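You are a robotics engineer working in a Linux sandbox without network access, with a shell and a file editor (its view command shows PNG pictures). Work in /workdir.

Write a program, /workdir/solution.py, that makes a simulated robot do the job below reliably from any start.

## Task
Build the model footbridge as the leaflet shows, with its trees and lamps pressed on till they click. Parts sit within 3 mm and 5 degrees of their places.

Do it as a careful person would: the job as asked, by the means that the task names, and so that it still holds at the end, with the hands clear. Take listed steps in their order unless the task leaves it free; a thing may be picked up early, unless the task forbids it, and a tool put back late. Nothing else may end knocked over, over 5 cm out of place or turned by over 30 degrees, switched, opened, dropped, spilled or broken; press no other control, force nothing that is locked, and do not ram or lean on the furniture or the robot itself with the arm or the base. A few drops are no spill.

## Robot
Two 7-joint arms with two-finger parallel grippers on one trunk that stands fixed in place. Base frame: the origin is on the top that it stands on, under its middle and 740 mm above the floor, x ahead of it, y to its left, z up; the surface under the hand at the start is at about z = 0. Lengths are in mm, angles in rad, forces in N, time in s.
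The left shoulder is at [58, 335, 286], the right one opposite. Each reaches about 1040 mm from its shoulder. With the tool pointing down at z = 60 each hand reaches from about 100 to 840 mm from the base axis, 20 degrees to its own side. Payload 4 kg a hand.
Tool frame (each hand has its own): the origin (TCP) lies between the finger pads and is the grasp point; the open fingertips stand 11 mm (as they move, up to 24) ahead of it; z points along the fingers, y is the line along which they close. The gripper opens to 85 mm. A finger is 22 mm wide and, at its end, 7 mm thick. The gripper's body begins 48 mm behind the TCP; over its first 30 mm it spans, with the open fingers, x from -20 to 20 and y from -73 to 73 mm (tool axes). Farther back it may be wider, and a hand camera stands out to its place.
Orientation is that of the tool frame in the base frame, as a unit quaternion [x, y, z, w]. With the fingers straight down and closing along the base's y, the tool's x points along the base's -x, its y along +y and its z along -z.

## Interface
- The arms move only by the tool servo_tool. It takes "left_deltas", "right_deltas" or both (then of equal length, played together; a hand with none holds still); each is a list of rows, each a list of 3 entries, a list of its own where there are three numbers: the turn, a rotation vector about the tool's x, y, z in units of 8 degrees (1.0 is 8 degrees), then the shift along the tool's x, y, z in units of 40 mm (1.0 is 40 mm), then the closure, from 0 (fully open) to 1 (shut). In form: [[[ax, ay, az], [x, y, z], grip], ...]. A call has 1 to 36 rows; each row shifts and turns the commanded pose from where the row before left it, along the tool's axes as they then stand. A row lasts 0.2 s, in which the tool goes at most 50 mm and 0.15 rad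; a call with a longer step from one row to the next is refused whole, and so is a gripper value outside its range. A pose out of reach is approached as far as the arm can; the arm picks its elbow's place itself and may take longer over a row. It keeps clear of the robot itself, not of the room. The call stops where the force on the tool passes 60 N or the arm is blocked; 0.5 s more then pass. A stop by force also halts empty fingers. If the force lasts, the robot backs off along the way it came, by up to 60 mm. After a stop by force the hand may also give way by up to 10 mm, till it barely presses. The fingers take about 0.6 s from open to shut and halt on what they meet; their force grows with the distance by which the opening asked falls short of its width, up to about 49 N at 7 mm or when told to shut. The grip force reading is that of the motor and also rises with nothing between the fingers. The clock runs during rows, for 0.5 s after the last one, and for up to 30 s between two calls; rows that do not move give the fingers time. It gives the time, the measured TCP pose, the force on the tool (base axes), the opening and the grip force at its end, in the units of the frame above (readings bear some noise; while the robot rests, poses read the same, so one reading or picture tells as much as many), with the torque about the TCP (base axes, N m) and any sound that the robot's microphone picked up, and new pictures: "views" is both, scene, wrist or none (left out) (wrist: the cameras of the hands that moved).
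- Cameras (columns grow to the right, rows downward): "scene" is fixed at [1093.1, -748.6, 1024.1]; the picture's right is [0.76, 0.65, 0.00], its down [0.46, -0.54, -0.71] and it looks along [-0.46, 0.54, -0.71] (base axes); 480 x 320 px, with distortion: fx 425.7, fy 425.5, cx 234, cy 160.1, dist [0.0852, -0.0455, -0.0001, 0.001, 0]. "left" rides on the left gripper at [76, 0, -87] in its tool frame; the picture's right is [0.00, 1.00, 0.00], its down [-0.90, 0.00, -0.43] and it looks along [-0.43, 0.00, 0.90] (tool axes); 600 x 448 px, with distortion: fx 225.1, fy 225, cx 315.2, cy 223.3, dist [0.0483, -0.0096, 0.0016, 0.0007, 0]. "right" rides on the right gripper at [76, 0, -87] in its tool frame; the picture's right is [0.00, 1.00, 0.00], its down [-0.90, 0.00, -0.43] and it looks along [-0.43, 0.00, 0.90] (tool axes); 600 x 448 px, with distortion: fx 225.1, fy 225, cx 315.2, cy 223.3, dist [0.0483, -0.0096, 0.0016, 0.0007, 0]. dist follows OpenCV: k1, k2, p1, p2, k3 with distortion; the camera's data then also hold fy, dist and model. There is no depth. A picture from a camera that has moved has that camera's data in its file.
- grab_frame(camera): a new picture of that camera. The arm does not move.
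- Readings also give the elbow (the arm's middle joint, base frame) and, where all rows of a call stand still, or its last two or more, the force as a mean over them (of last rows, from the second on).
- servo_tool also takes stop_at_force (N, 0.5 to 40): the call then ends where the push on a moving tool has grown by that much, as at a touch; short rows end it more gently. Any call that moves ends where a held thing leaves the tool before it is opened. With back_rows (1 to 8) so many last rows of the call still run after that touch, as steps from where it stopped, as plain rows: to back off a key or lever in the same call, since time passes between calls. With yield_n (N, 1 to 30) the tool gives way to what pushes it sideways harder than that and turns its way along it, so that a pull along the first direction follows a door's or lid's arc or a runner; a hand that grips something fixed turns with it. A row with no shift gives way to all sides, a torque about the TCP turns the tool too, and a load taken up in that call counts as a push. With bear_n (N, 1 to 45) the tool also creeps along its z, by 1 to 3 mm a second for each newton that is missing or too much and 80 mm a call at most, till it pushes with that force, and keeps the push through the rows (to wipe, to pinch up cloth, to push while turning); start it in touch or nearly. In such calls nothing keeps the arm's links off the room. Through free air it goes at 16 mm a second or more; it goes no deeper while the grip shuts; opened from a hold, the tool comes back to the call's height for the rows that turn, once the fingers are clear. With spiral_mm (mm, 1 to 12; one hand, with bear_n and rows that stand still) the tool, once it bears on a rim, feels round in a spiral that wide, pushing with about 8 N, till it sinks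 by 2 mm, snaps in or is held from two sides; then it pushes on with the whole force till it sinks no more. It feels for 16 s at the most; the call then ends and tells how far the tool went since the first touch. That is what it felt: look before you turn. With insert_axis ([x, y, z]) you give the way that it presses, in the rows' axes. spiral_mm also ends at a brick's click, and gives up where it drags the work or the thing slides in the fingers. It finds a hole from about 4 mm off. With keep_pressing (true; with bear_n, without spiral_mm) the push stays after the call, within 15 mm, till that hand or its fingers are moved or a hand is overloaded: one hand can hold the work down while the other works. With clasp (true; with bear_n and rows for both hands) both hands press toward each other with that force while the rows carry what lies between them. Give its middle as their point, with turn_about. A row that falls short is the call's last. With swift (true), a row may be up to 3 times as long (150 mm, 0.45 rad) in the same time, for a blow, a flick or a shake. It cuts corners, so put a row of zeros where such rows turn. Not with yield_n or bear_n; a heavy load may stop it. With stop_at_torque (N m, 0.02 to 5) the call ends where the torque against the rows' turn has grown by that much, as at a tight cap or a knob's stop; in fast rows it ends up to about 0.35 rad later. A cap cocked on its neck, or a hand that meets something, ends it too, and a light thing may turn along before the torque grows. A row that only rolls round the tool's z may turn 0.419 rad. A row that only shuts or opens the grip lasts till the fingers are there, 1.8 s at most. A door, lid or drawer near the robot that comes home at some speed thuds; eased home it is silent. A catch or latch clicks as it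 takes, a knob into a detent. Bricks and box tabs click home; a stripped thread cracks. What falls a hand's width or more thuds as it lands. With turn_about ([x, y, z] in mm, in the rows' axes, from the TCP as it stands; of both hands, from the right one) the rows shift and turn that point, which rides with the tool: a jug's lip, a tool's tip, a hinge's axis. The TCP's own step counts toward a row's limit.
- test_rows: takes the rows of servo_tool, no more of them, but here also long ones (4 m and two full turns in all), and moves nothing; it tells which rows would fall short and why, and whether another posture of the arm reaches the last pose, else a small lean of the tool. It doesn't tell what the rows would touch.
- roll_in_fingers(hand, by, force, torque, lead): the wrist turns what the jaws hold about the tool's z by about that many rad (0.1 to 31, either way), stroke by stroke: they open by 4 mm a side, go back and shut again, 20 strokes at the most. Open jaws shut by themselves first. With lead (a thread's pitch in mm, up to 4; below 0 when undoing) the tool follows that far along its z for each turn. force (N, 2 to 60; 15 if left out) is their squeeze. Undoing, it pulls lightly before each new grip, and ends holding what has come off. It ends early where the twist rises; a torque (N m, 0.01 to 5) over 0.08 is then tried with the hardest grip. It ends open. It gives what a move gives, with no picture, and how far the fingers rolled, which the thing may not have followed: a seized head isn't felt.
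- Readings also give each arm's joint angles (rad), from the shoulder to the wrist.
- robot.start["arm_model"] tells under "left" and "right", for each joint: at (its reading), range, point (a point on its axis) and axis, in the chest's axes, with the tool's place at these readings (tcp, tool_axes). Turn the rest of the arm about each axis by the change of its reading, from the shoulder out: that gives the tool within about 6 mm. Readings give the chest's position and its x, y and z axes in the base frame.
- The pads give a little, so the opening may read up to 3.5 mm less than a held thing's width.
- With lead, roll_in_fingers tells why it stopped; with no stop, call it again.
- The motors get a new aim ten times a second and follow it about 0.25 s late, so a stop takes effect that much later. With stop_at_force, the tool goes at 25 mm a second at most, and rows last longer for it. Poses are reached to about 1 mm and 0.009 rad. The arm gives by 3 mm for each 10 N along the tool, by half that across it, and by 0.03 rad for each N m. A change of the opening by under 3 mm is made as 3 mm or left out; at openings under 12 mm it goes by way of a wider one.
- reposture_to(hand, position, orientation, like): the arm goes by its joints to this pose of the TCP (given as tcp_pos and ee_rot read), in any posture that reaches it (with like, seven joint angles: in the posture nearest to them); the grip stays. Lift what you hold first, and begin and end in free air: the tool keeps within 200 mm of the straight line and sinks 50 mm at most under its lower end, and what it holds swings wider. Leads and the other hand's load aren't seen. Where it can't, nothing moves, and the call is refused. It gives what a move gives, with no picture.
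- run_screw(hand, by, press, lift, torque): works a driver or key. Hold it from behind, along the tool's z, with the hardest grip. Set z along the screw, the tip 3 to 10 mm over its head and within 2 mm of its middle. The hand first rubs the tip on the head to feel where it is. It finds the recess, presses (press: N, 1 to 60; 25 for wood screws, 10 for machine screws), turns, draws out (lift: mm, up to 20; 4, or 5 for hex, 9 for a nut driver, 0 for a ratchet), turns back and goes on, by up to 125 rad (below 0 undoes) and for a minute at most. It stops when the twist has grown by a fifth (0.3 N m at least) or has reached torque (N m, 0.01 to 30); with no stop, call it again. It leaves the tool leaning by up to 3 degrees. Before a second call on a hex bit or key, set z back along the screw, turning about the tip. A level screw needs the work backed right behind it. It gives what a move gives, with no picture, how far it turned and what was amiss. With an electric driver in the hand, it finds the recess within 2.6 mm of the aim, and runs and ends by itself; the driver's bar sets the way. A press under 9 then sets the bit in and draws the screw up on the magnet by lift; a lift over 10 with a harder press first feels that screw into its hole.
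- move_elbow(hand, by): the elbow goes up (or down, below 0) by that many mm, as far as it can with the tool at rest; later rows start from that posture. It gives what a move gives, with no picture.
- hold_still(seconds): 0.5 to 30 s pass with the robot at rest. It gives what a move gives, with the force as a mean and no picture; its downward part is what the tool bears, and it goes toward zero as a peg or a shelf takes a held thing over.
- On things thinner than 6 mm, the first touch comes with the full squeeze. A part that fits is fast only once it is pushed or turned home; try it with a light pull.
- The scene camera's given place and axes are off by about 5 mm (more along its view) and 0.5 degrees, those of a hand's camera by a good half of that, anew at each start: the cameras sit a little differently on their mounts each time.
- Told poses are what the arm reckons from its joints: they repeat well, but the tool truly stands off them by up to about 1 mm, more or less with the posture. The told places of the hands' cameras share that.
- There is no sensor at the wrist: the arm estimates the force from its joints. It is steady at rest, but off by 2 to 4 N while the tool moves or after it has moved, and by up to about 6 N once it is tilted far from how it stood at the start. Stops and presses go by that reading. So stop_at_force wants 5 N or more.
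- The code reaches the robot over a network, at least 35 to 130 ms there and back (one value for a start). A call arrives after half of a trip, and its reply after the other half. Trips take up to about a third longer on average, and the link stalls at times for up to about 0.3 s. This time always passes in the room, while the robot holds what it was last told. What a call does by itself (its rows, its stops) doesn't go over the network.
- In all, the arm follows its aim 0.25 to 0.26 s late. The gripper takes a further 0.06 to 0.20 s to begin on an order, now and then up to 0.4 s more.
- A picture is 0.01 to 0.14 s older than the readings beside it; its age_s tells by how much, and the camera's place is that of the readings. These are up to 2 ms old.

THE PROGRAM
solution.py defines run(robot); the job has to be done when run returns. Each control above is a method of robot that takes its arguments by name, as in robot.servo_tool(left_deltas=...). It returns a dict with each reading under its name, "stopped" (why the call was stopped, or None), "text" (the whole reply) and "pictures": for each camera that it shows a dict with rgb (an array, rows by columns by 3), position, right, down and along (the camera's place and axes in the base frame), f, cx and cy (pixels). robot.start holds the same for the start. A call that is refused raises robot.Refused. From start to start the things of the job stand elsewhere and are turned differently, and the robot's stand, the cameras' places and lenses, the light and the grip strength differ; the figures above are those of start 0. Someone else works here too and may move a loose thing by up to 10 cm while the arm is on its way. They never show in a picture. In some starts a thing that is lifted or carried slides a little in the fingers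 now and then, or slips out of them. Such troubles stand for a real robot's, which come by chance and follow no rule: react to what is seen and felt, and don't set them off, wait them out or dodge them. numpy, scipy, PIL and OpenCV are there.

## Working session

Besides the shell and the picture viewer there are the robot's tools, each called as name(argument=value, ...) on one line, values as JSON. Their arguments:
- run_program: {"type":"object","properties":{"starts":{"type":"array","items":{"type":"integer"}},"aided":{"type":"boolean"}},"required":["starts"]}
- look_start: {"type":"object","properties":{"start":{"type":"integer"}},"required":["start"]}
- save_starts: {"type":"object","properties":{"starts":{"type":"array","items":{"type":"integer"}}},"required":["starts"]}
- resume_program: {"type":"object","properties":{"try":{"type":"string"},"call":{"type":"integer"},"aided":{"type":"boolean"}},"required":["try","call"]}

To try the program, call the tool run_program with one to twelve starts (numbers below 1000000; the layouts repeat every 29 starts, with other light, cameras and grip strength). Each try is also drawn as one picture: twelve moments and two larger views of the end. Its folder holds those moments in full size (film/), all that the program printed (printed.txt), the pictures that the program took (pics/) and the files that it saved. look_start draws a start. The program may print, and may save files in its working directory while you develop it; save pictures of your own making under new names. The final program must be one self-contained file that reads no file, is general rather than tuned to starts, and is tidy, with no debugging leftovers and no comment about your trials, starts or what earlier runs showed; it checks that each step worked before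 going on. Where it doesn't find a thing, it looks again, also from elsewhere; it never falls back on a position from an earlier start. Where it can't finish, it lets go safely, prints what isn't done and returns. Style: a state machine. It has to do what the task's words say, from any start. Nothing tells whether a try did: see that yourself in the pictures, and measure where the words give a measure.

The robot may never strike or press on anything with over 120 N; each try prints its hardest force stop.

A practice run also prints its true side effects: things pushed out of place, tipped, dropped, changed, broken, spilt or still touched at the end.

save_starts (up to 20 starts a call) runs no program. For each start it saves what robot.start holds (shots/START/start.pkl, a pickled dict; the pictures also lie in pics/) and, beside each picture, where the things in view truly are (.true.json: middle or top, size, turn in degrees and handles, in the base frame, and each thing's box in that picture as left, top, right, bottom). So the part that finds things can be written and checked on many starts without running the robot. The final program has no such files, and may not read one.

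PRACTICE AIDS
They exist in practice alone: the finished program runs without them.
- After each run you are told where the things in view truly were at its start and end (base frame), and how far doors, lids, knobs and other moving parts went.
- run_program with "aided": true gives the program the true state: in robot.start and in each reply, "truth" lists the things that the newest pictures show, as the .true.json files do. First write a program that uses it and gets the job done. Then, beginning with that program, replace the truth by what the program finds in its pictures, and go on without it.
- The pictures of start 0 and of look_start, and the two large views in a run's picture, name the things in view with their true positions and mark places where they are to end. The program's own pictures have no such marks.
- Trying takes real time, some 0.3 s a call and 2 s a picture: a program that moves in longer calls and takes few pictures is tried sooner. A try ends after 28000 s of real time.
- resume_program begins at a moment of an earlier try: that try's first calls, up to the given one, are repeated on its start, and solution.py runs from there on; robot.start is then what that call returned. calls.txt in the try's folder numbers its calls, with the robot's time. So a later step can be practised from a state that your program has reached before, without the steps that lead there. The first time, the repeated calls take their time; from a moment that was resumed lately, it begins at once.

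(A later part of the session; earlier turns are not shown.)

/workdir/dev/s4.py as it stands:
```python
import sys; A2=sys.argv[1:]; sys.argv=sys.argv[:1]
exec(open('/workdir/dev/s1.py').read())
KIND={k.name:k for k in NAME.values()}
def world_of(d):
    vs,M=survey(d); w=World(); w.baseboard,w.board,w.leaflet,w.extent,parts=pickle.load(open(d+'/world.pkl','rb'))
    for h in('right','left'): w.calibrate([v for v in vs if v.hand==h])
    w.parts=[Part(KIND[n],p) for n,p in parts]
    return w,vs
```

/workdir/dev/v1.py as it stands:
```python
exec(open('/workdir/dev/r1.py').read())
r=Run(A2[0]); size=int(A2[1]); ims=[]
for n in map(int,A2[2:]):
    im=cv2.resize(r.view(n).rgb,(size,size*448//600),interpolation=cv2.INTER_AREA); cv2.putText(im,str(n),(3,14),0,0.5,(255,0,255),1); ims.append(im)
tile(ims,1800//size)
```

```bash
cd /workdir; cat src/e_arm.py; cat dev/hooks.py dev/build.sh dev/p4.py
```

```text
# ---------------------------------------------------------------- the arms

OPEN = 85.3


def tool_pose(place, camera_heading):
    """The tool pointing straight down, with its camera on the given side."""
    return shift(place) @ turn(Z, camera_heading) @ frame(np.diag([1.0, -1.0, -1.0]))


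def attitude(pose):
    """How the tool leans from straight down, as a rotation vector, and the heading of its camera."""
    lean = aligning(-Z, pose[:3, 2])
    return rotvec(lean), heading(lean[:3, :3].T @ pose[:3, 0])


def sweep(start, end, long_way=False, step=45.0):
    """Poses that lead from one to another, a row apart; the turn about the vertical may go the long way round."""
    (lean, side), (last_lean, last_side) = attitude(start), attitude(end)
    spin = (last_side - side + 180) % 360 - 180
    spin -= 360 * np.sign(spin) * long_way
    angle = 1.15 * np.linalg.norm(last_lean - lean) + np.radians(abs(spin))
    count = int(np.ceil(max(apart(start, end)[0] / step, angle / 0.145, 1e-6)))
    return [twist([*(lean + t * (last_lean - lean)), *(start[:3, 3] + t * (end[:3, 3] - start[:3, 3]))])
            @ tool_pose((0, 0, 0), side + t * spin) for t in np.arange(1, count + 1) / count]


def at_height(pose, height):
    return shift(0, 0, max(height - pose[2, 3], 0)) @ pose


def rows(path, opening):
    """The rows of servo_tool that lead from a path's first pose along the others."""
    steps = [inverse(a) @ b for a, b in zip(path, path[1:])]
    return [[(rotvec(step) / np.radians(8)).tolist(), (step[:3, 3] / 40).tolist(), 1 - opening / OPEN] for step in steps]


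class Chain:
    """The joints of one arm, to foresee how it follows a path; the fence lists balls that its links keep off."""

    def __init__(self, model, chest):
        self.zero, self.limits = np.array(model["at"]), np.array(model["range"])
        self.points = carry(chest, model["point"])
        self.axes = np.array(model["axis"]) @ chest[:3, :3].T
        self.tool = chest @ frame(np.array(model["tool_axes"]).T, model["tcp"])
        self.shoulder = self.points[1]
        self.fence = np.zeros((0, 4))

    def forward(self, joints):
        """The tool's pose, and a point on each joint's axis with that axis."""
        turns = np.tile(np.eye(4), (7, 1, 1))
        turns[:, :3, :3] = Rotation.from_rotvec(self.axes * (joints - self.zero)[:, None]).as_matrix()
        turns[:, :3, 3] = self.points - np.einsum("nij,nj->ni", turns[:, :3, :3], self.points)
        links = np.array(list(itertools.accumulate(turns, np.matmul)))
        points = np.einsum("nij,nj->ni", links[:, :3, :3], self.points) + links[:, :3, 3]
        return links[-1] @ self.tool, points, np.einsum("nij,nj->ni", links[:, :3, :3], self.axes)

    def solve(self, joints, pose):
        """The posture nearest to the given one that reaches a pose close by, or None."""
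        for _ in range(7):
            tool, points, axes = self.forward(joints)
            miss = np.concatenate([(pose - tool)[:3, 3] / 300, rotvec(pose[:3, :3] @ tool[:3, :3].T)])
            if np.abs(miss).max() < 0.004:
                return joints
            rates = np.hstack([np.cross(axes, tool[:3, 3] - points) / 300, axes])
            joints = joints + rates @ np.linalg.solve(rates.T @ rates + 1e-3 * np.eye(6), miss)
        return None

    def links(self, joints):
        """Points along the upper arm and the forearm."""
        shoulder, elbow, wrist = self.forward(joints)[1][1::2]
        return np.vstack([np.linspace(shoulder, elbow, 20), np.linspace(elbow, wrist, 20)])

    def room(self, joints):
        """How far the joints are from their stops, and the middle of the links from the fence."""
        margins = np.ptp(self.limits, axis=1) / 2 - np.abs(joints - self.limits.mean(1))
        clearances = np.linalg.norm(self.links(joints)[:, None] - self.fence[:, :3], axis=2) - self.fence[:, 3]
        return np.array([min(margins.min(), joints[3] - 0.24), clearances.min(initial=np.inf)])

    def follows(self, joints, path):
        """Whether the arm gets along a path by the least joint motion, with no joint running out."""
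        least = np.minimum((0.04, 52), self.room(joints) - (0.02, 2))
        for pose in path:
            joints = self.solve(joints, pose)
            if joints is None or np.any(self.room(joints) < least):
                return False
        return True


class Arm:
    """One arm with its gripper and camera; tool is the measured pose and aim the commanded one."""

    def __init__(self, robot, hand):
        self.robot, self.hand, self.side = robot, hand, 1 if hand == "left" else -1
        start = robot.start
        self.chain = Chain(start["arm_model"][hand], frame(np.array(start["chest axes"]).T, start["chest position"]))
        self.home = shift(self.chain.shoulder * [1, 1, 0]) @ tool_pose((345, 180 * self.side, 330), 0)
        self.home_joints = np.array([-0.48, 0.2, 0, 1.6, 0, 1.34, 0.48])
        self.opening, self.sounds = OPEN, ""
        self.read(start)
        self.mount = Mount(start["pictures"][hand], self.tool)

    def read(self, reply):
        hand = self.hand
        self.aim = self.tool = frame(Rotation.from_quat(reply[hand + "_ee_rot"]).as_matrix(), reply[hand + "_tcp_pos"])
        self.joints = np.array(reply[hand + "_joint angles"])
        self.width = reply[hand + "_width"]
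        self.stopped = reply.get("stopped")
        self.sounds += str(reply.get("heard", ""))

    @property
    def body(self):
        return gripper_shape(round(self.width), True), self.tool

    def posture_at(self, pose):
        """The joint angles with which the arm would reach a pose from its home, or None."""
        joints = self.home_joints
        for between in sweep(self.home, pose)[::-3][::-1]:
            joints = self.chain.solve(joints, between)
            if joints is None:
                return None
        joints = (joints + np.pi) % (2 * np.pi) - np.pi
        return joints if np.all(self.chain.room(joints) > (0.14, 64)) else None

    def take_home_posture(self):
        """Goes home by the joints, which also sets the elbow back over the hand."""
        try:
            self.read(self.robot.reposture_to(hand=self.hand, position=self.home[:3, 3].tolist(),
                                              orientation=Rotation.from_matrix(self.home[:3, :3]).as_quat().tolist(),
                                              like=self.home_joints.tolist()))
        except self.robot.Refused:
            return False
        return not self.stopped

    def can_run(self, path):
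        """Whether the robot itself expects to reach every pose of a path."""
        poses = path[::-(len(path) // 36 + 1)][::-1]
        try:
            reply = self.robot.test_rows(**{self.hand + "_deltas": rows([self.aim, *poses], self.opening)})
        except self.robot.Refused:
            return False
        return "fall short" not in reply["text"]

    def move(self, path, opening=None, rest=0, **options):
        """Runs along a path and rests there for some rows; tells whether it got through without a stop."""
        if opening is not None:
            self.opening = float(np.clip(opening, 0, OPEN))
        path = [self.aim, *path]
        path += path[-1:] * rest
        for first in range(0, len(path) - 1, 36):
            stretch = path[first:first + 37]
            self.read(self.robot.servo_tool(**{self.hand + "_deltas": rows(stretch, self.opening)}, **options))
            distance, angle = apart(self.tool, stretch[-1])
            if self.stopped or distance > 10 or angle > 3:
                return False
            if distance < 1.5 and angle < 1:
                self.aim = blend(stretch[-1], self.tool, 0.3)
        return True

    def steer(self, pose, opening=None, step=25):
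        return self.move(sweep(self.aim, pose, step=step), opening, rest=2)

    def grip(self, opening):
        self.move([], opening, rest=3)

    def feel(self, way, force, step):
        """Shifts the tool by a vector till it meets something with a force; tells whether it did."""
        start = self.aim
        if self.move(sweep(start, shift(way) @ start, step=step), stop_at_force=force):
            return False
        on_line = shift(unit(way) * ((self.tool - start)[:3, 3] @ unit(way))) @ start
        if apart(on_line, self.tool)[0] < 1.5:
            self.aim = blend(on_line, self.tool, 0.3)
        return True

    def bear(self, force, **options):
        """Presses straight down for a while."""
        self.move([], rest=10, bear_n=force, insert_axis=(-self.aim[2, :3]).tolist(), **options)

    @property
    def heard_click(self):
        return "click" in self.sounds or "snap" in self.sounds

    def view(self, picture=None):
        picture = picture or self.robot.grab_frame(camera=self.hand)["pictures"][self.hand]
        return View(picture, self.mount, self.tool, self.width)


# ---- development hooks
import pickle, time, traceback
import warnings; warnings.filterwarnings('ignore',message='Gimbal')
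np.set_printoptions(precision=2, suppress=True, linewidth=200)
LOG=open('log.txt','w'); SNAPS=[]; B=[None]; CUR=['']; CALLS=[0]
def log(*a): print(*a,file=LOG,flush=True)
def pshow(T): return '%s r%s'%(T[:3,3],np.degrees(rotvec(T)))
def eshow(T): return '%s e%s'%(T[:3,3].round(1),np.degrees(Rotation.from_matrix(T[:3,:3]).as_euler('xyz')).round(1))
def wsnap():
    b=B[0]; w=b.world; j=b.transfer
    return dict(baseboard=w.baseboard,board=w.board,leaflet=w.leaflet,extent=w.extent,
        parts=[(p.kind.name,p.pose,w.places.index(p.place) if p.place else None) for p in w.parts],
        job=j and dict(kind=j.part.kind.name,index=w.parts.index(j.part) if j.part in w.parts else None,held=j.held,planned=j.grasp.held,width=j.grasp.width,place=w.places.index(j.place) if j.place else None,end=j.end,hand=j.arm.hand),
        mounts={a.hand:(a.mount.error,a.mount.board_hue) for a in b.arms},arms={a.hand:(a.tool,a.joints,a.width) for a in b.arms})
def wrap(owner,name,after):
    old=owner[name] if isinstance(owner,dict) else getattr(owner,name)
    def new(*a,**k):
        r=old(*a,**k); after(r,*a,**k); return r
    if isinstance(owner,dict): owner[name]=new
    else: setattr(owner,name,new)
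def on_view(v,arm,picture=None):
    n=len(SNAPS); cv2.imwrite('v%03d.png'%n,np.ascontiguousarray(v.rgb[:,:,::-1]))
    pic=dict(right=v.told[:3,0],down=v.told[:3,1],along=v.told[:3,2],position=v.told[:3,3],f=v.focal[0],fy=v.focal[1],cx=v.centre[0],cy=v.centre[1],dist=v.dist)
    SNAPS.append(dict(pic=pic,hand=arm.hand,tool=arm.tool,width=arm.width,state=CUR[0],world=wsnap())); v.number=n
    log('  view',n,arm.hand)
wrap(Arm,'view',on_view)
def on_read(r,arm,reply):
    if B[0] is None: return
    CALLS[0]+=1; j=B[0].transfer; extra=''
    if j and CUR[0] in('align','seat','press') and j.arm is arm:
        try:
            g=j.goal(B[0].world); p=arm.tool@j.held; extra=' off %s %.2f'%(B[0].world.baseboard[:3,:3].T@(p-g)[:3,3],apart(p,g)[1])
        except Exception: pass
    odd={k:v for k,v in reply.items() if not k.startswith(('left','right','chest','stopped in','stops so')) and k not in('t','text','stopped','pictures','arm_model')}
    log('  t%.1f %s tcp%s w%.1f g%.0f F%s%s %s %s'%(reply['t'],arm.hand[0],arm.tool[:3,3].round(1),arm.width,reply[arm.hand+'_gripper_force'],np.round(reply[arm.hand+'_ft_force'],0),extra,(reply.get('stopped') or '').replace('the force on the tool changed by as much as was asked','touch')[:200].split('; the commanded')[0],odd or ''))
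    known=('t:','left_','right_','chest')
    rest=[l for l in reply.get('text','').split('\n') if l.strip() and not l.startswith(known) and 'joints allow' not in l and not l.startswith(('stopped in','heard','stops so','the '))]
    if rest: log('     text:',' | '.join(rest)[:400])
wrap(Arm,'read',on_read)
wrap(Marks,'follow',lambda r,m,view,held,*a,**k: log('  slide: best %.2f held %.2f'%m.debug[:2],pshow(m.debug[2]@inverse(held)),'SLID'*int(r[1])))
wrap(globals(),'hold_support',lambda r,view,shape,held,*a: log('  hold: from planned',pshow(held@inverse(B[0].transfer.grasp.held)),'support %.2f'%r))
wrap(globals(),'settle',lambda r,kind,views,pose,levels,screens,*a,**k: CUR[0]=='approach' and log('  settle: change %.1f %.1f'%kind.mismatch(r,pose),'support %.2f %d'%edge_support(views,kind.shape,r,screens)))
wrap(World,'fit_baseboard',lambda r,w,views,*a: log('  baseboard',r is not None and eshow(r),'support %.2f %d'%edge_support(views,BASEBOARD.shape,w.baseboard if r is None else r,w.screens())))
wrap(World,'refit',lambda r,w,part,*a,**k: log('  refit',part.kind.name,eshow(inverse(w.baseboard)@part.pose),'support',r and round(r,2)))
wrap(World,'forget',lambda r,w,part: log('  FORGET',part.kind.name,part.middle.round()))
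wrap(World,'calibrate',lambda r,w,views: log('  calibrate',r,len(views),pshow(views[0].mount.error),eshow(w.baseboard)))
wrap(World,'find_missing',lambda r,w,views,*a,**k: log('\n'.join('  part %s %s %s %s'%(p.kind.name,p.middle.round(1),eshow(p.pose).split(' e')[1],'%.2f c%.2f'%(p.seen.support,p.seen.colour) if hasattr(p,'seen') else '') for p in w.parts if not p.place)))
def on_plan(j,pl,places):
    if j:
        tool=j.part.pose@inverse(j.held); end=j.goal(pl.world)@inverse(j.held)
        log('  plan',j.part.kind.name,j.part.middle.round(),j.arm.hand,'place',pl.world.places.index(j.place) if j.place else eshow(j.end),'cost %.0f width %d open %.0f/%.0f lean %.0f/%.0f cam %.0f/%.0f'%(j.cost,j.grasp.width,j.opening,j.release,lean(tool),lean(end),attitude(tool)[1],attitude(end)[1]),'tcp in part',inverse(j.held)[:3,3])
wrap(Planner,'next_transfer',on_plan)
wrap(Builder,'drive',lambda r,b,arm,end,*a,**k: r or log('  NO DRIVE',arm.hand,eshow(end),arm.joints,k))
def can_run(self,path):
    poses = path[::-(len(path) // 36 + 1)][::-1]
    try: reply = self.robot.test_rows(**{self.hand + "_deltas": rows([self.aim, *poses], self.opening)})
    except self.robot.Refused as e: log('  CANT refused',str(e)[:200]); return False
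    if "fall short" in reply["text"]: log('  CANT',reply["text"][:300].replace('\n',' '))
    return "fall short" not in reply["text"]
Arm.can_run=can_run
def staged(name):
    old=getattr(Builder,name)
    def new(self):
        CUR[0]=name; t=time.process_time(); log(name.upper()); r=old(self)
        if time.process_time()-t>3: log('  cpu %.0f s'%(time.process_time()-t))
        return r
    setattr(Builder,name,new)
for s_ in State:
    if s_ is not State.DONE: staged(s_.name.lower())
exec(EXTRA) if 'EXTRA' in globals() else None
wrap(Builder,'setback',lambda r,b,reason,*a,**k: log('  SETBACK',reason))
def run(robot):
    b=Builder(robot); B[0]=b
    try: b.run()
    except Exception: traceback.print_exc(file=LOG); print(traceback.format_exc()[-900:])
    finally:
        pickle.dump(dict(snaps=SNAPS,end=wsnap(),start={k:v for k,v in robot.start.items() if k!='pictures'}),open('snaps.pkl','wb')); LOG.flush()
        print('views',len(SNAPS),'calls',CALLS[0],'cpu %.0f'%time.process_time())
#!/bin/bash
# build.sh [extra dev files]: concatenates the sources into solution.py
cd /workdir; if [ $# = 0 ]; then cat src/*.py | grep -v '#DEV' > solution.py; else cat src/*.py "$@" > solution.py; fi
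python3 -c "import ast;ast.parse(open('/workdir/solution.py').read())" && wc -l solution.py
exec(open('/workdir/dev/r1.py').read())
import collections
class FakeRobot:
    def __init__(s,n): s.start=pickle.load(open('/workdir/shots/%d/start.pkl'%(n%29 if n%29!=14 else 43),'rb'))
def setup(name,n):
    r=Run(name); w=r.world(n); arms=[Arm(FakeRobot(int(name.split('start')[1])),h) for h in('right','left')]
    for a in arms: a.aim=a.tool=a.home; a.joints=a.chain.solve(a.home_joints,a.home)
    pl=Planner(w,arms); pl.fence_in(); return r,w,arms,pl
def why(pl,arm,part,pose,g,spreads):
    w=pl.world; tool=pose@inverse(g.held); j=arm.posture_at(tool)
    if j is None: return 'ik'
    shut=gripper_shape(g.width,True)
    if gap(shut,tool,w.floors(),2)<1.2: return 'floor'
    for q in w.parts:
        if q is not part and gap(shut,tool,[(q.kind.shape,q.pose)],3)<2: return q.kind.name
    if gap(shut,tool,w.things(part),3)<2: return 'leaflet/robot'
    if not pl.hand_room(part,pose,g,spreads): return 'spread'
    if not pl.visit(arm,part,pose,g,spreads): return 'follow'
    return 'ok'
def report(pl,part):
    part.pose=squared(part.kind,part.pose,Y); print(part.kind.name,part.middle.round(),'axis',part.pose[:3,2].round(2))
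    for arm,_ in pl.arms_for(part.middle):
        C=collections.defaultdict(collections.Counter)
        for g in grasps(part.kind,part.pose):
            C[(g.width,round(heading((inverse(g.held)[:3,2]@np.array([-Z,X+Y,Z]).T))))][why(pl,arm,part,part.pose,g,SPREADS)]+=1
        print('  ',arm.hand,' '.join('%s:%s'%(k,'OK' if c['ok'] else '/'.join(x for x in c if c[x])) for k,c in sorted(C.items())))
def tshow(j,w):
    if not j: return 'None'
    tool=j.part.pose@inverse(j.held); end=j.goal(w)@inverse(j.held)
    return '%s %s %s %s cost %.0f width %d open %.0f/%.0f lean %.0f/%.0f tcp %s'%(j.part.kind.name,j.part.middle.round(),j.arm.hand,'seat' if j.place else eshow(j.end),j.cost,j.grasp.width,j.opening,j.release,lean(tool),lean(end),inverse(j.held)[:3,3].round())
if A2 and ':' in A2[0]:
  for a in A2:
    name,n=a.split(':'); r,w,arms,pl=setup(name,int(n)); places=w.open_places()
    for p in w.loose(places[0].kind): report(pl,p)
    t0=time.time(); print(tshow(pl.next_transfer(places),w),'%.0fs'%(time.time()-t0))
```

```bash
cd /workdir; cat src/c_view.py; ls runs; ls dev
```

```text
# ---------------------------------------------------------------- pictures

# Each paint, lit and shaded, as logarithms of red/green, blue/green and brightness against the lit project board,
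# and the spread of its hue.
PAINTS = {
    "board": ((0.0, 0.0, 0.08), (0.01, -0.03, -0.8), 0.032),
    "table": ((-0.21, 0.22, 0.02), (-0.18, 0.18, -0.8), 0.03),
    "water": ((-0.5, 0.46, -0.1), (-0.5, 0.44, -0.8), 0.06),
    "grass": ((-0.31, -0.24, -0.15), (-0.33, -0.26, -0.8), 0.055),
    "path": ((-0.07, 0.1, 0.1), (-0.05, 0.07, -0.3), 0.025),
    "leaf": ((-0.5, -0.39, -0.6), (-0.44, -0.36, -1.5), 0.075),
    "wood": ((0.13, -0.18, 0.0), (0.18, -0.25, -1.5), 0.055),
    "red": ((0.5, 0.12, -0.45), (0.63, 0.0, -1.4), 0.11),
    "clay": ((0.07, 0.09, -0.55), (0.11, 0.03, -1.5), 0.04),
    "grey": ((-0.12, 0.25, 0.35), (-0.03, 0.1, -1.05), 0.035),
    "white": ((-0.12, 0.25, 0.35), (-0.08, 0.14, -0.15), 0.04),
    "black": ((-0.08, 0.21, -1.15), (-0.05, 0.17, -2.4), 0.06),
}


def told_pose(picture):
    left, _, right = np.linalg.svd(np.stack([picture["right"], picture["down"], picture["along"]], 1))
    return frame(left @ right, picture["position"])


class Mount:
    """How a camera is told to sit on its carrier, how far it is off that, and the project board's hue in it."""

    def __init__(self, picture, tool=np.eye(4)):
        self.told = inverse(tool) @ told_pose(picture)
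        self.error = np.eye(4)
        self.board_hue = np.array([0.12, -0.3])


class View:
    """One picture with its camera; tool and width tell where the camera's own gripper is."""

    def __init__(self, picture, mount, tool=None, width=None):
        self.rgb = np.asarray(picture["rgb"])[:, :, :3]
        self.mount = mount
        self.told = mount.told if tool is None else tool @ mount.told
        self.focal = np.array([picture["f"], picture.get("fy", picture["f"])], float)
        self.centre = np.array([picture["cx"], picture["cy"]], float)
        self.dist = np.array(picture.get("dist", np.zeros(5)), float)
        self.size = np.array(self.rgb.shape[1::-1])
        self.tool, self.width = tool, width
        smooth = cv2.GaussianBlur(self.rgb.astype(np.float32), (0, 0), 0.6)
        self.tone = smooth @ np.array([[0.35, 1.2, -0.5], [0.45, -1.2, -0.5], [0.2, 0, 1.0]], np.float32)
        self.matrix = np.array([[self.focal[0], 0, self.centre[0]], [0, self.focal[1], self.centre[1]], [0, 0, 1]])

    @property
    def camera(self):
        return self.told @ self.mount.error

    @property
    def eye(self):
        return self.camera[:3, 3]

    def project(self, points):
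        """Pixels of points in the base frame, and whether each lies in the picture."""
        camera = self.camera
        local = (points - camera[:3, 3]) @ camera[:3, :3]
        flat = local[:, :2] / np.maximum(local[:, 2:], 1.0)
        far = np.sum(flat ** 2, 1)
        flat = flat / np.sqrt(np.maximum(far / 3.6, 1))[:, None]
        x, y = flat.T
        r2 = x * x + y * y
        k1, k2, p1, p2, k3 = self.dist
        radial = 1 + r2 * (k1 + r2 * (k2 + r2 * k3))
        pixels = np.stack([x * radial + 2 * p1 * x * y + p2 * (r2 + 2 * x * x),
                           y * radial + p1 * (r2 + 2 * y * y) + 2 * p2 * x * y], 1) * self.focal + self.centre
        inside = (local[:, 2] > 10) & (far < 3.6) & np.all((pixels > 2) & (pixels < self.size - 3), 1)
        return pixels, inside

    def rays(self, pixels):
        return unit(np.hstack([(pixels - self.centre) / self.focal, np.ones((len(pixels), 1))]) @ self.camera[:3, :3].T)

    def on_level(self, pixels, height):
        """Where pixels of the undistorted picture meet a height."""
        rays = self.rays(pixels)
        return self.eye + rays * ((height - self.eye[2]) / np.minimum(rays[:, 2], -0.02))[:, None]

    def gradient(self, points):
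        """Change of the pixel with the point, as an array of 2 x 3 matrices."""
        pixels = self.project(points)[0]
        return np.stack([(self.project(points + 0.05 * axis)[0] - pixels) / 0.05 for axis in (X, Y, Z)], 2)

    def sees(self, points, others=()):
        """Whether points show in the picture, hidden neither by the own gripper nor by other things."""
        seen = self.project(points)[1]
        screens = [(shape, pose, 0.5) for shape, pose in others]
        if self.tool is not None:
            screens.append((gripper_shape(round(self.width)), self.tool, 1.0))
        for shape, pose, grown in screens:
            if seen.any():
                back = inverse(pose)
                seen[seen] = ~shape.hides(carry(back, points[seen]), carry(back, self.eye), grown)
        return seen

    def covered(self, placed, margin=1):
        """The pixels of the undistorted picture that placed shapes cover."""
        mask = np.zeros(self.size[::-1], np.uint8)
        for shape, pose in placed:
            to_pixels = np.eye(4)
            to_pixels[:3] = self.matrix @ (inverse(self.camera) @ pose)[:3]
            for piece in shape.pieces:
                local = carry(to_pixels, piece.corners)
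                if local[:, 2].max() > 5:
                    pixels = local[:, :2] / np.maximum(local[:, 2:], 3)
                    cv2.fillConvexPoly(mask, cv2.convexHull(np.int32(np.round(4 * pixels))), 1, cv2.LINE_8, 2)
        return cv2.dilate(mask, np.ones((2 * margin + 1,) * 2, np.uint8)) > 0

    def outside(self, pose, x0, x1, y0, y1):
        """The pixels of the undistorted picture that miss a rectangle in the x-y plane of a pose."""
        to_plane = np.linalg.inv(self.matrix @ (inverse(self.camera) @ pose)[:3, [0, 1, 3]])
        columns, rows = np.arange(self.size[0]), np.arange(self.size[1])[:, None]
        x, y, w = (a * columns + (b * rows + c) for a, b, c in to_plane)
        return (x < x0 * w) | (x > x1 * w) | (y < y0 * w) | (y > y1 * w)

    @cached_property
    def colours(self):
        """The undistorted picture as hue and brightness against the project board."""
        flat = cv2.undistort(cv2.GaussianBlur(self.rgb.astype(np.float32), (0, 0), 0.6), self.matrix, self.dist)
        logs = np.log(flat + 8)
        colours = np.stack([logs[..., 0] - logs[..., 1], logs[..., 2] - logs[..., 1], logs.mean(2)], 2)
        bright = colours[::3, ::3][colours[::3, ::3, 2] > 4.5]
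        level = 5.27
        for reach in (0.1, 0.07, 0.05, 0.04):
            near = bright[np.linalg.norm(bright[:, :2] - self.mount.board_hue, axis=1) < reach]
            if len(near) > 500:
                self.mount.board_hue, level = near[:, :2].mean(0), np.percentile(near[:, 2], 70)
        return colours - np.float32([*self.mount.board_hue, level])

    @cached_property
    def evidence(self):
        """For each paint, how far each undistorted pixel speaks for it (up to 1) or against it (down to -1)."""
        shares = {}
        for paint, (lit, shaded, spread) in PAINTS.items():
            scale = np.float32([1 / spread, 1 / spread, 1 / 0.15])
            offset, way = (self.colours - np.float32(lit)) * scale, np.float32(np.subtract(shaded, lit)) * scale
            offset -= np.clip(offset @ way / (way @ way), 0, 1)[..., None] * way
            shares[paint] = (1 + np.einsum("ijk,ijk->ij", offset, offset) / 8) ** -5
        total = sum(shares.values()) - np.minimum(shares["grey"], shares["white"]) + 0.003
        blind = cv2.undistort(np.ones(total.shape, np.float32), self.matrix, self.dist) < 0.99
        blind[[0, -1]] = blind[:, [0, -1]] = True
        if self.tool is not None:
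            blind |= self.covered([(gripper_shape(round(self.width)), self.tool)], 5)
        evidence = {}
        for paint, share in shares.items():
            bare = sum(shares[ground] for ground in ("board", "table", "water", "grass", "path") if ground != paint)
            evidence[paint] = np.where(blind, 0, (1.3 * share - 0.7 * bare) / total - 0.3).astype(np.float16)
        return evidence


def sample(image, pixels):
    """Bilinear lookup of an array of pixels whose last axis is column and row."""
    grid = np.asarray(pixels, np.float32).reshape(-1, 2)
    count = len(grid)
    grid = np.vstack([grid, np.zeros((-count % 256 if count else 256, 2), np.float32)]).reshape(-1, 256, 2)
    values = cv2.remap(image, grid, None, cv2.INTER_LINEAR, borderMode=cv2.BORDER_REPLICATE)
    return values.reshape(-1, *image.shape[2:])[:count].reshape(np.shape(pixels)[:-1] + image.shape[2:])


def visible_edges(view, shape, pose, others=()):
    """The shape's edge samples that show in a view: points in its own frame, pixels and pixel normals."""
    points, along = shape.outline(carry(inverse(pose), view.eye))
    world = carry(pose, points)
    seen = view.sees(world, others)
    points, world, along = points[seen], world[seen], along[seen] @ pose[:3, :3].T
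    pixels = view.project(world)[0]
    tangents = view.project(world + 0.1 * along)[0] - pixels
    lengthy = np.abs(np.sum(along * unit(world - view.eye), 1)) < 0.96
    normals = unit(tangents) @ np.array([[0.0, 1.0], [-1.0, 0.0]])
    return points[lengthy], pixels[lengthy], normals[lengthy]


def scan(image, pixels, normals, reach):
    """The picture along each normal, in half pixels, smoothed along the edge."""
    steps = np.arange(-2 * reach - 2, 2 * reach + 3) / 2
    line = pixels[:, None] + steps[None, :, None] * normals[:, None]
    side = (normals @ np.array([[0.0, 1.0], [-1.0, 0.0]]))[:, None]
    return (sample(image, line - side) + sample(image, line) + sample(image, line + side)) / 3, steps


def best_peaks(strength, steps, reach):
    """Offset and height of the peak in each row that is both strong and near."""
    middle = strength[:, 1:-1]
    peak = (middle >= strength[:, :-2]) & (middle > strength[:, 2:])
    merit = np.sqrt(np.maximum(middle, 0)) * peak * np.exp(-0.5 * (steps[1:-1] / (0.8 * reach)) ** 2)
    row, best = np.arange(len(middle)), merit.argmax(1)
    before, at, after = strength[row, best], strength[row, best + 1], strength[row, best + 2]
    fine = 0.25 * (before - after) / np.minimum(before - 2 * at + after, -1e-9)
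    return steps[best + 1] + np.clip(fine, -0.5, 0.5), at * (merit[row, best] > 0)


def sharpness(step, brightness):
    """How surely a step in tone is an edge, from 0 to 1."""
    contrast = step / (brightness + 40)
    return contrast ** 2 / (contrast ** 2 + 0.05 ** 2)


def match_edges(view, pixels, normals, reach):
    """Offsets along the normals to the picture's edges, and a weight for each."""
    tones, steps = scan(view.tone, pixels, normals, reach)
    strength = np.linalg.norm(tones[:, 2:] - tones[:, :-2], axis=2)
    offsets, height = best_peaks(strength, steps[1:-1], reach)
    return offsets, sharpness(height, tones[:, :, 0].mean(1))


class Prior:
    """What is known of a pose beforehand: spreads of turn (degrees) and shift (mm) in the given axes."""

    def __init__(self, pose, degrees, mm, axes=np.eye(3), about=(0, 0, 0)):
        self.pose, self.about = pose, np.array(about, float)
        self.scale = np.zeros((6, 6))
        self.scale[:3, :3] = axes[:3, :3].T / (np.radians(degrees) * np.ones(3))[:, None]
        self.scale[3:, 3:] = axes[:3, :3].T / (mm * np.ones(3))[:, None]

    def residual(self, pose):
        moved = carry(pose, self.about) - carry(self.pose, self.about)
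        return self.scale @ np.concatenate([rotvec(pose[:3, :3] @ self.pose[:3, :3].T), moved])


def fit(views, shape, pose, prior, reaches=(4, 3, 2, 2), others=(), calibrate=False):
    """Moves a pose till the shape's edges lie on the pictures' edges; with calibrate, the mount moves too."""
    mount_scale = np.diag([1 / 0.01] * 3 + [1 / 4.0] * 3)
    for reach in reaches:
        matches = []
        for view in views:
            points, pixels, normals = visible_edges(view, shape, pose, others)
            if len(points) > 3:
                offsets, weights = match_edges(view, pixels, normals, reach)
                pull = np.einsum("ni,nij->nj", normals, view.gradient(carry(pose, points)))
                matches.append((view, points, pixels + offsets[:, None] * normals, normals, weights, pull))
        if not matches:
            return pose
        for spread in (0.8 * reach, 0.5 * reach, 0.3 * reach, 0.25 * reach):
            pivot = carry(pose, prior.about)
            system, wanted = np.zeros((12, 12)), np.zeros(12)
            for view, points, targets, normals, weights, pull in matches:
                world = carry(pose, points)
                misses = np.sum((targets - view.project(world)[0]) * normals, 1)
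                rows = np.hstack([np.cross(world - pivot, pull), pull, np.zeros((len(pull), 6))])
                if calibrate:
                    axes = view.camera[:3, :3]
                    rows[:, 6:] = -np.hstack([np.cross(world - view.eye, pull) @ axes, pull @ axes])
                weighted = rows * (weights / (1 + (misses / spread) ** 2) ** 2)[:, None]
                system += weighted.T @ rows
                wanted += weighted.T @ misses
            system[:6, :6] += prior.scale.T @ prior.scale
            wanted[:6] -= prior.scale.T @ prior.residual(pose)
            system[6:, 6:] += mount_scale ** 2
            if calibrate:
                mount = views[0].mount
                wanted[6:] -= mount_scale ** 2 @ np.concatenate([rotvec(mount.error), mount.error[:3, 3]])
            step = np.linalg.solve(system, wanted)
            pose = shift(pivot) @ twist(step[:6]) @ shift(-pivot) @ pose
            if calibrate:
                mount.error = mount.error @ twist(step[6:])
    return pose


def borne_out(view, pixels, normals):
    """How well the picture bears out an edge at each pixel, from 0 to 1."""
    offsets, weights = match_edges(view, pixels, normals, 2)
    return weights * np.exp(-0.5 * (offsets / 0.7) ** 2)


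def edge_support(views, shape, pose, others=()):
    """The share of the shape's visible edges that the pictures bear out, and how many millimetres of edge showed."""
    shares = np.concatenate([[]] + [borne_out(view, *visible_edges(view, shape, pose, others)[1:]) for view in views])
    return shares.sum() / max(len(shares), 1), len(shares) * shape.step


class Palette:
    """Scores poses of a shape by the colours that they cover, in pictures where other things are blanked out."""

    def __init__(self, views, shape, blanks=None):
        points, normals, paints = shape.skin
        self.paints = list(dict.fromkeys(paints[np.isin(paints, list(PAINTS))]))
        kept = np.isin(paints, self.paints)
        self.points = np.float32(np.vstack([points[kept].T, np.ones(kept.sum())]))
        self.faces = np.float32(np.vstack([normals[kept].T, -np.sum(points * normals, 1)[kept]]))
        self.layers = np.array([self.paints.index(paint) for paint in paints[kept]])
        self.views, self.middle, self.by_rim = views, shape.middle, "table" in self.paints
        self.maps = [np.float32([view.evidence[paint] for paint in self.paints]) for view in views]
        for maps, blank in zip(self.maps, blanks or ()):
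            maps[:, blank] = 0

    def lookup(self, index, local, layers):
        """The evidence at points in a camera's axes; their coordinates lie along the second last axis."""
        view, maps = self.views[index], self.maps[index]
        depth = np.maximum(local[..., 2, :], np.float32(1))
        columns, rows = (np.clip(local[..., i, :] / depth * np.float32(view.focal[i]) + np.float32(view.centre[i] + 0.5),
                                 0, view.size[i] - 1).astype(np.int32) for i in (0, 1))
        return maps.ravel().take((layers * view.size[1] + rows) * view.size[0] + columns)

    def scores(self, poses):
        """The summed evidence of each pose; for a thing that is known by its rim, the mean."""
        total, shown = self.sums(poses)
        return total / (shown + 0.05 * len(self.views)) if self.by_rim else total

    def sums(self, poses):
        """For each pose, the evidence summed over the area that it shows, and that area where it isn't blank."""
        total, shown = np.zeros(len(poses)), np.zeros(len(poses))
        for index, view in enumerate(self.views):
            in_camera = np.float32(inverse(view.camera)[:3] @ poses)
            eyes = np.einsum("nji,nj->ni", poses[:, :3, :3], view.eye - poses[:, :3, 3])
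            sight = np.hstack([eyes, np.ones((len(eyes), 1))]) / np.linalg.norm(eyes - self.middle, axis=1)[:, None]
            areas = np.maximum(np.float32(sight) @ self.faces, 0)
            values = self.lookup(index, (in_camera.reshape(-1, 4) @ self.points).reshape(len(poses), 3, -1), self.layers)
            if self.paints == ["white"]:
                areas *= poses[:, 2, :3] @ unit(self.faces[:3].T).T > 0.6
            total += np.sum(values * areas, 1)
            shown += np.sum((values != 0) * areas, 1)
        return total, shown

    def seeds(self, height, random):
        """Points up to a height that have the shape's main paint in most pictures."""
        layer = np.bincount(self.layers).argmax()
        found = []
        for view, maps in zip(self.views, self.maps):
            pixels = np.argwhere(maps[layer] > 0.4)[:, ::-1]
            if len(pixels):
                found.append(view.on_level(random.choice(pixels, 4000), random.uniform(0, height, 4000)))
        points = np.vstack(found + [np.zeros((0, 3))])
        votes = sum(self.lookup(index, carry(inverse(view.camera), points).T, layer)
                    for index, view in enumerate(self.views))
        return points[votes > 0.4], votes[votes > 0.4]
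003_start0
004_start0
005_start0
005_start11
005_start17
006_start1
006_start10
006_start18
006_start20
006_start22
006_start23
006_start24
006_start25
006_start26
006_start8
007_start0
008_start1
009_start0
009_start1
009_start8
010_start0
010_start11
010_start18
010_start2
010_start25
010_start3
011_start1
011_start10
011_start17
011_start2
011_start3
011_start8
012_start20
012_start22
012_start23
012_start24
012_start26
012_start4
012_start5
012_start6
012_start7
012_start9
ba.py
build.sh
c1.py
c2.py
c3.py
c4.py
c5.py
e1.py
e2.py
e3.py
e4.py
ed.py
h1.py
h2.py
h3.py
hooks.py
lg.sh
lib0.py
m1.py
m2.py
m3.py
m4.py
m5.py
meas.py
mont.py
mount0.pkl
only_trees.py
p1.py
p2.py
p3.py
p4.py
r1.py
r2.py
r3.py
r4.py
r5.py
r6.py
s1.py
s2.py
s3.py
s4.py
s5.py
s6.py
src_old
st.py
t1.py
top.py
v1.py
v2.py
```

```bash
cd /workdir; cat dev/r1.py; grep -n "SETBACK\|^SEARCH\|^RESURVEY" runs/012_start20/log.txt | head -20; grep -n "view" runs/012_start20/log.txt | awk 'NR%10==0' | head -30; nproc; free -g
```

```text
import sys; A2=sys.argv[1:]; sys.argv=sys.argv[:1]
exec(open('/workdir/dev/meas.py').read())
KIND={k.name:k for k in (PIER,DECK,STAIR,TRUSS,BEAM,TREE,LAMP)}
class Run:
    def __init__(s,d):
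        s.d=d if '/' in d else '/workdir/runs/'+d; D=pickle.load(open(s.d+'/snaps.pkl','rb')); s.snaps=D['snaps']; s.end=D['end']; s.start=D['start']
    def mounts(s,ws):
        M={}
        for h,(e,hue) in ws['mounts'].items():
            f=[x for x in s.snaps if x['hand']==h][0]; M[h]=Mount(f['pic'],f['tool']); M[h].error=e.copy(); M[h].board_hue=hue
        return M
    def view(s,n,M=None):
        e=s.snaps[n]; M=M or s.mounts(s.end); pic=dict(e['pic']); pic['rgb']=cv2.imread(s.d+'/v%03d.png'%n)[:,:,::-1].copy()
        v=View(pic,M[e['hand']],e['tool'],e['width']); v.name='%d %s'%(n,e['state']); v.hand=e['hand']; v.state=e['state']; v.job=e['world']['job']; return v
    def world(s,n=None):
        ws=s.end if n is None or n>=len(s.snaps) else s.snaps[n]['world']; w=World(); w.baseboard,w.board,w.leaflet,w.extent=ws['baseboard'],ws['board'],ws['leaflet'],ws['extent']
        for k,p,pl in ws['parts']:
            w.parts.append(Part(KIND[k],p))
            if pl is not None: w.parts[-1].place=w.places[pl]; w.places[pl].part=w.parts[-1]
        return w
def eshow(T): return '%s e%s'%(T[:3,3].round(2),np.degrees(Rotation.from_matrix(T[:3,:3]).as_euler('xyz')).round(2))
def pshow(T): return '%s r%s'%(T[:3,3].round(2),np.degrees(rotvec(T)).round(2))
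120:  SETBACK the pier slipped out
121:SEARCH
305:  SETBACK the stair slid in the fingers
665:  SETBACK no tree is to be had
666:SEARCH
681:  SETBACK no tree is to be had
683:SEARCH
698:  SETBACK no tree is to be had
700:SEARCH
715:  SETBACK no tree is to be had
717:SEARCH
732:  SETBACK no tree is to be had
734:SEARCH
749:  SETBACK no tree is to be had
750:SEARCH
765:  SETBACK no tree is to be had
766:SEARCH
781:  SETBACK no tree is to be had
782:SEARCH
797:  SETBACK no tree is to be had
24:  view 9 right
47:  view 19 left
128:  view 29 right
212:  view 39 right
290:  view 49 left
365:  view 59 right
447:  view 69 right
525:  view 79 right
610:  view 89 left
675:  view 99 left
722:  view 109 left
759:  view 119 left
803:  view 129 left
840:  view 139 left
2
               total        used        free      shared  buff/cache   available
Mem:               3           0           3           0           0           3
Swap:              0           0           0
```

```bash
cd /workdir; cat dev/p1.py; cat dev/lg.sh; cat dev/ed.py; ls shots
```

```text
exec(open('/workdir/dev/s4.py').read())
class FakeRobot:
    def __init__(s,n): s.start=pickle.load(open('/workdir/shots/%d/start.pkl'%n,'rb'))
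def go(pl,a,end,j=None):
    path=next(pl.routes(a,a.joints,a.tool,end,j,120),None)
    if path is None: return False
    for p in path: a.joints=a.chain.solve(a.joints,p)
    a.tool=a.aim=end; return True
def jump(a,end):
    for p in sweep(a.tool,end): 
        q=a.chain.solve(a.joints,p); a.joints=a.joints if q is None else q
    a.tool=a.aim=end
def home(pl,a):
    ok=apart(a.tool,a.home)[0]<20 or go(pl,a,a.home); a.tool=a.aim=a.home; a.joints=a.chain.solve(a.home_joints,a.home); return '' if ok else '<NOHOME>'
def simulate(s,w):
    arms=[Arm(FakeRobot(s),h) for h in('right','left')]
    for a in arms: a.tool=a.home; a.joints=a.chain.solve(a.home_joints,a.home)
    pl=Planner(w,arms); pl.fence_in(); line='%d:'%s; T0=time.process_time()
    for n in range(28):
        places=w.open_places()
        if not places: break
        t0=time.process_time(); j=pl.next_transfer(places); dt=time.process_time()-t0
        if not j: line+='  NO PLAN %s %s'%(places[0].kind.name,[(p.middle.round(),round(angle_between(p.pose[:3,2],Z))) for p in w.loose(places[0].kind)]); break
        tool=j.part.pose@inverse(j.held); end=j.goal(w)@inverse(j.held); a=j.arm; note=''.join(home(pl,o) for o in arms if o is not a)
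        if not go(pl,a,j.before()):
            note+='<viahome>'+home(pl,a)
            if not go(pl,a,j.before()): note+='<NOFETCH>'; a.joints=a.posture_at(tool); a.tool=tool
        jump(a,tool); jump(a,shift(0,0,21)@tool)
        if not go(pl,a,j.hover(w),j): note+='<NOCARRY>'; a.joints=a.posture_at(end); a.tool=end
        jump(a,end); jump(a,end@shift(0,0,-j.grasp.standoff))
        line+=' %s%s%s%.0f'%(j.part.kind.name[:3],'' if j.place else '*',j.arm.hand[0].upper(),j.cost)+('(%d/%d)'%(lean(tool),lean(end)) if max(lean(tool),lean(end))>3 else '')+('[%.0fs]'%dt if dt>8 else '')+note
        j.part.pose=j.goal(w)
        if j.place: w.build_in(j.part,j.place)
    print(line+''.join(home(pl,a) for a in arms),'cpu %.0f'%(time.process_time()-T0),flush=True)
if A2:
  for d in A2:
    s=int(d.split('start')[1]); w=World(); w.baseboard,w.board,w.leaflet,w.extent,parts=pickle.load(open(d+'/world.pkl','rb'))
    w.parts=[Part(KIND[n],p) for n,p in parts]; simulate(s,w)
#!/bin/bash
# lg.sh run pattern before after [nth]: log lines round the nth match
f=$(ls -d /workdir/runs/$1*/ | head -1)log.txt; [ -d /workdir/runs/$1 ] && f=/workdir/runs/$1/log.txt; n=$(grep -n "$2" $f | sed -n "${5:-1}p" | cut -d: -f1); a=$((n-$3)); [ $a -lt 1 ] && a=1
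sed -n "${a},$((n+$4))p" $f | grep -v "^  view\|^  cpu" | sed 's/\[ */[/g; s/ *\]/]/g; s/  */ /g; s/\. / /g; s/\.\]/]/g; s/stopped in row \([0-9]*\) ([a-z]* hand)/row\1/; s/support/s/' | cut -c1-200
def sub(p,pairs):
    p='/workdir/'+p; s=open(p).read()
    for a,b in pairs:
        if isinstance(a,tuple):
            i=s.index(a[0]); j=s.index(a[1],i) if a[1] else len(s); s=s[:i]+b+s[j:]
        else:
            assert s.count(a)==1,(p,a,s.count(a)); s=s.replace(a,b)
    open(p,'w').write(s)
0
1
10
11
12
13
15
16
17
18
19
2
20
22
23
24
25
26
27
28
3
4
43
5
6
7
8
9
```

```bash
cd /workdir; sed -n 655,668p runs/012_start20/log.txt | cut -c1-200; python3 dev/p4.py 012_start20:96; python3 dev/v1.py 012_start20 500 97 98 99 100
```

```text
RELEASE
  t737.1 l tcp[402.5  90.6  96.8] w38.4 g0 F[-1. -0. -1.]  
  t739.3 l tcp[402.1  91.4 160.9] w38.4 g0 F[-2. -0. -0.]  
  t740.8 l tcp[402.1  91.4 160.9] w60.4 g0 F[-2. -0. -0.]  
CHECK
  view 95 left
  baseboard [455.8 -69.5  27.7] e[ 0.1 -0.  90. ] support 0.72 624
  refit tree [160.2  53.3  -0.3] e[-0.2 -0.   0. ] support 0.78
CHOOSE
  FORGET tree [652. 356.  15.]
  SETBACK no tree is to be had
SEARCH
  t748.4 l tcp[652.5 356.1 161.4] w85.2 g0 F[-2. -0. -0.]  
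  view 96 left
None 0s
```

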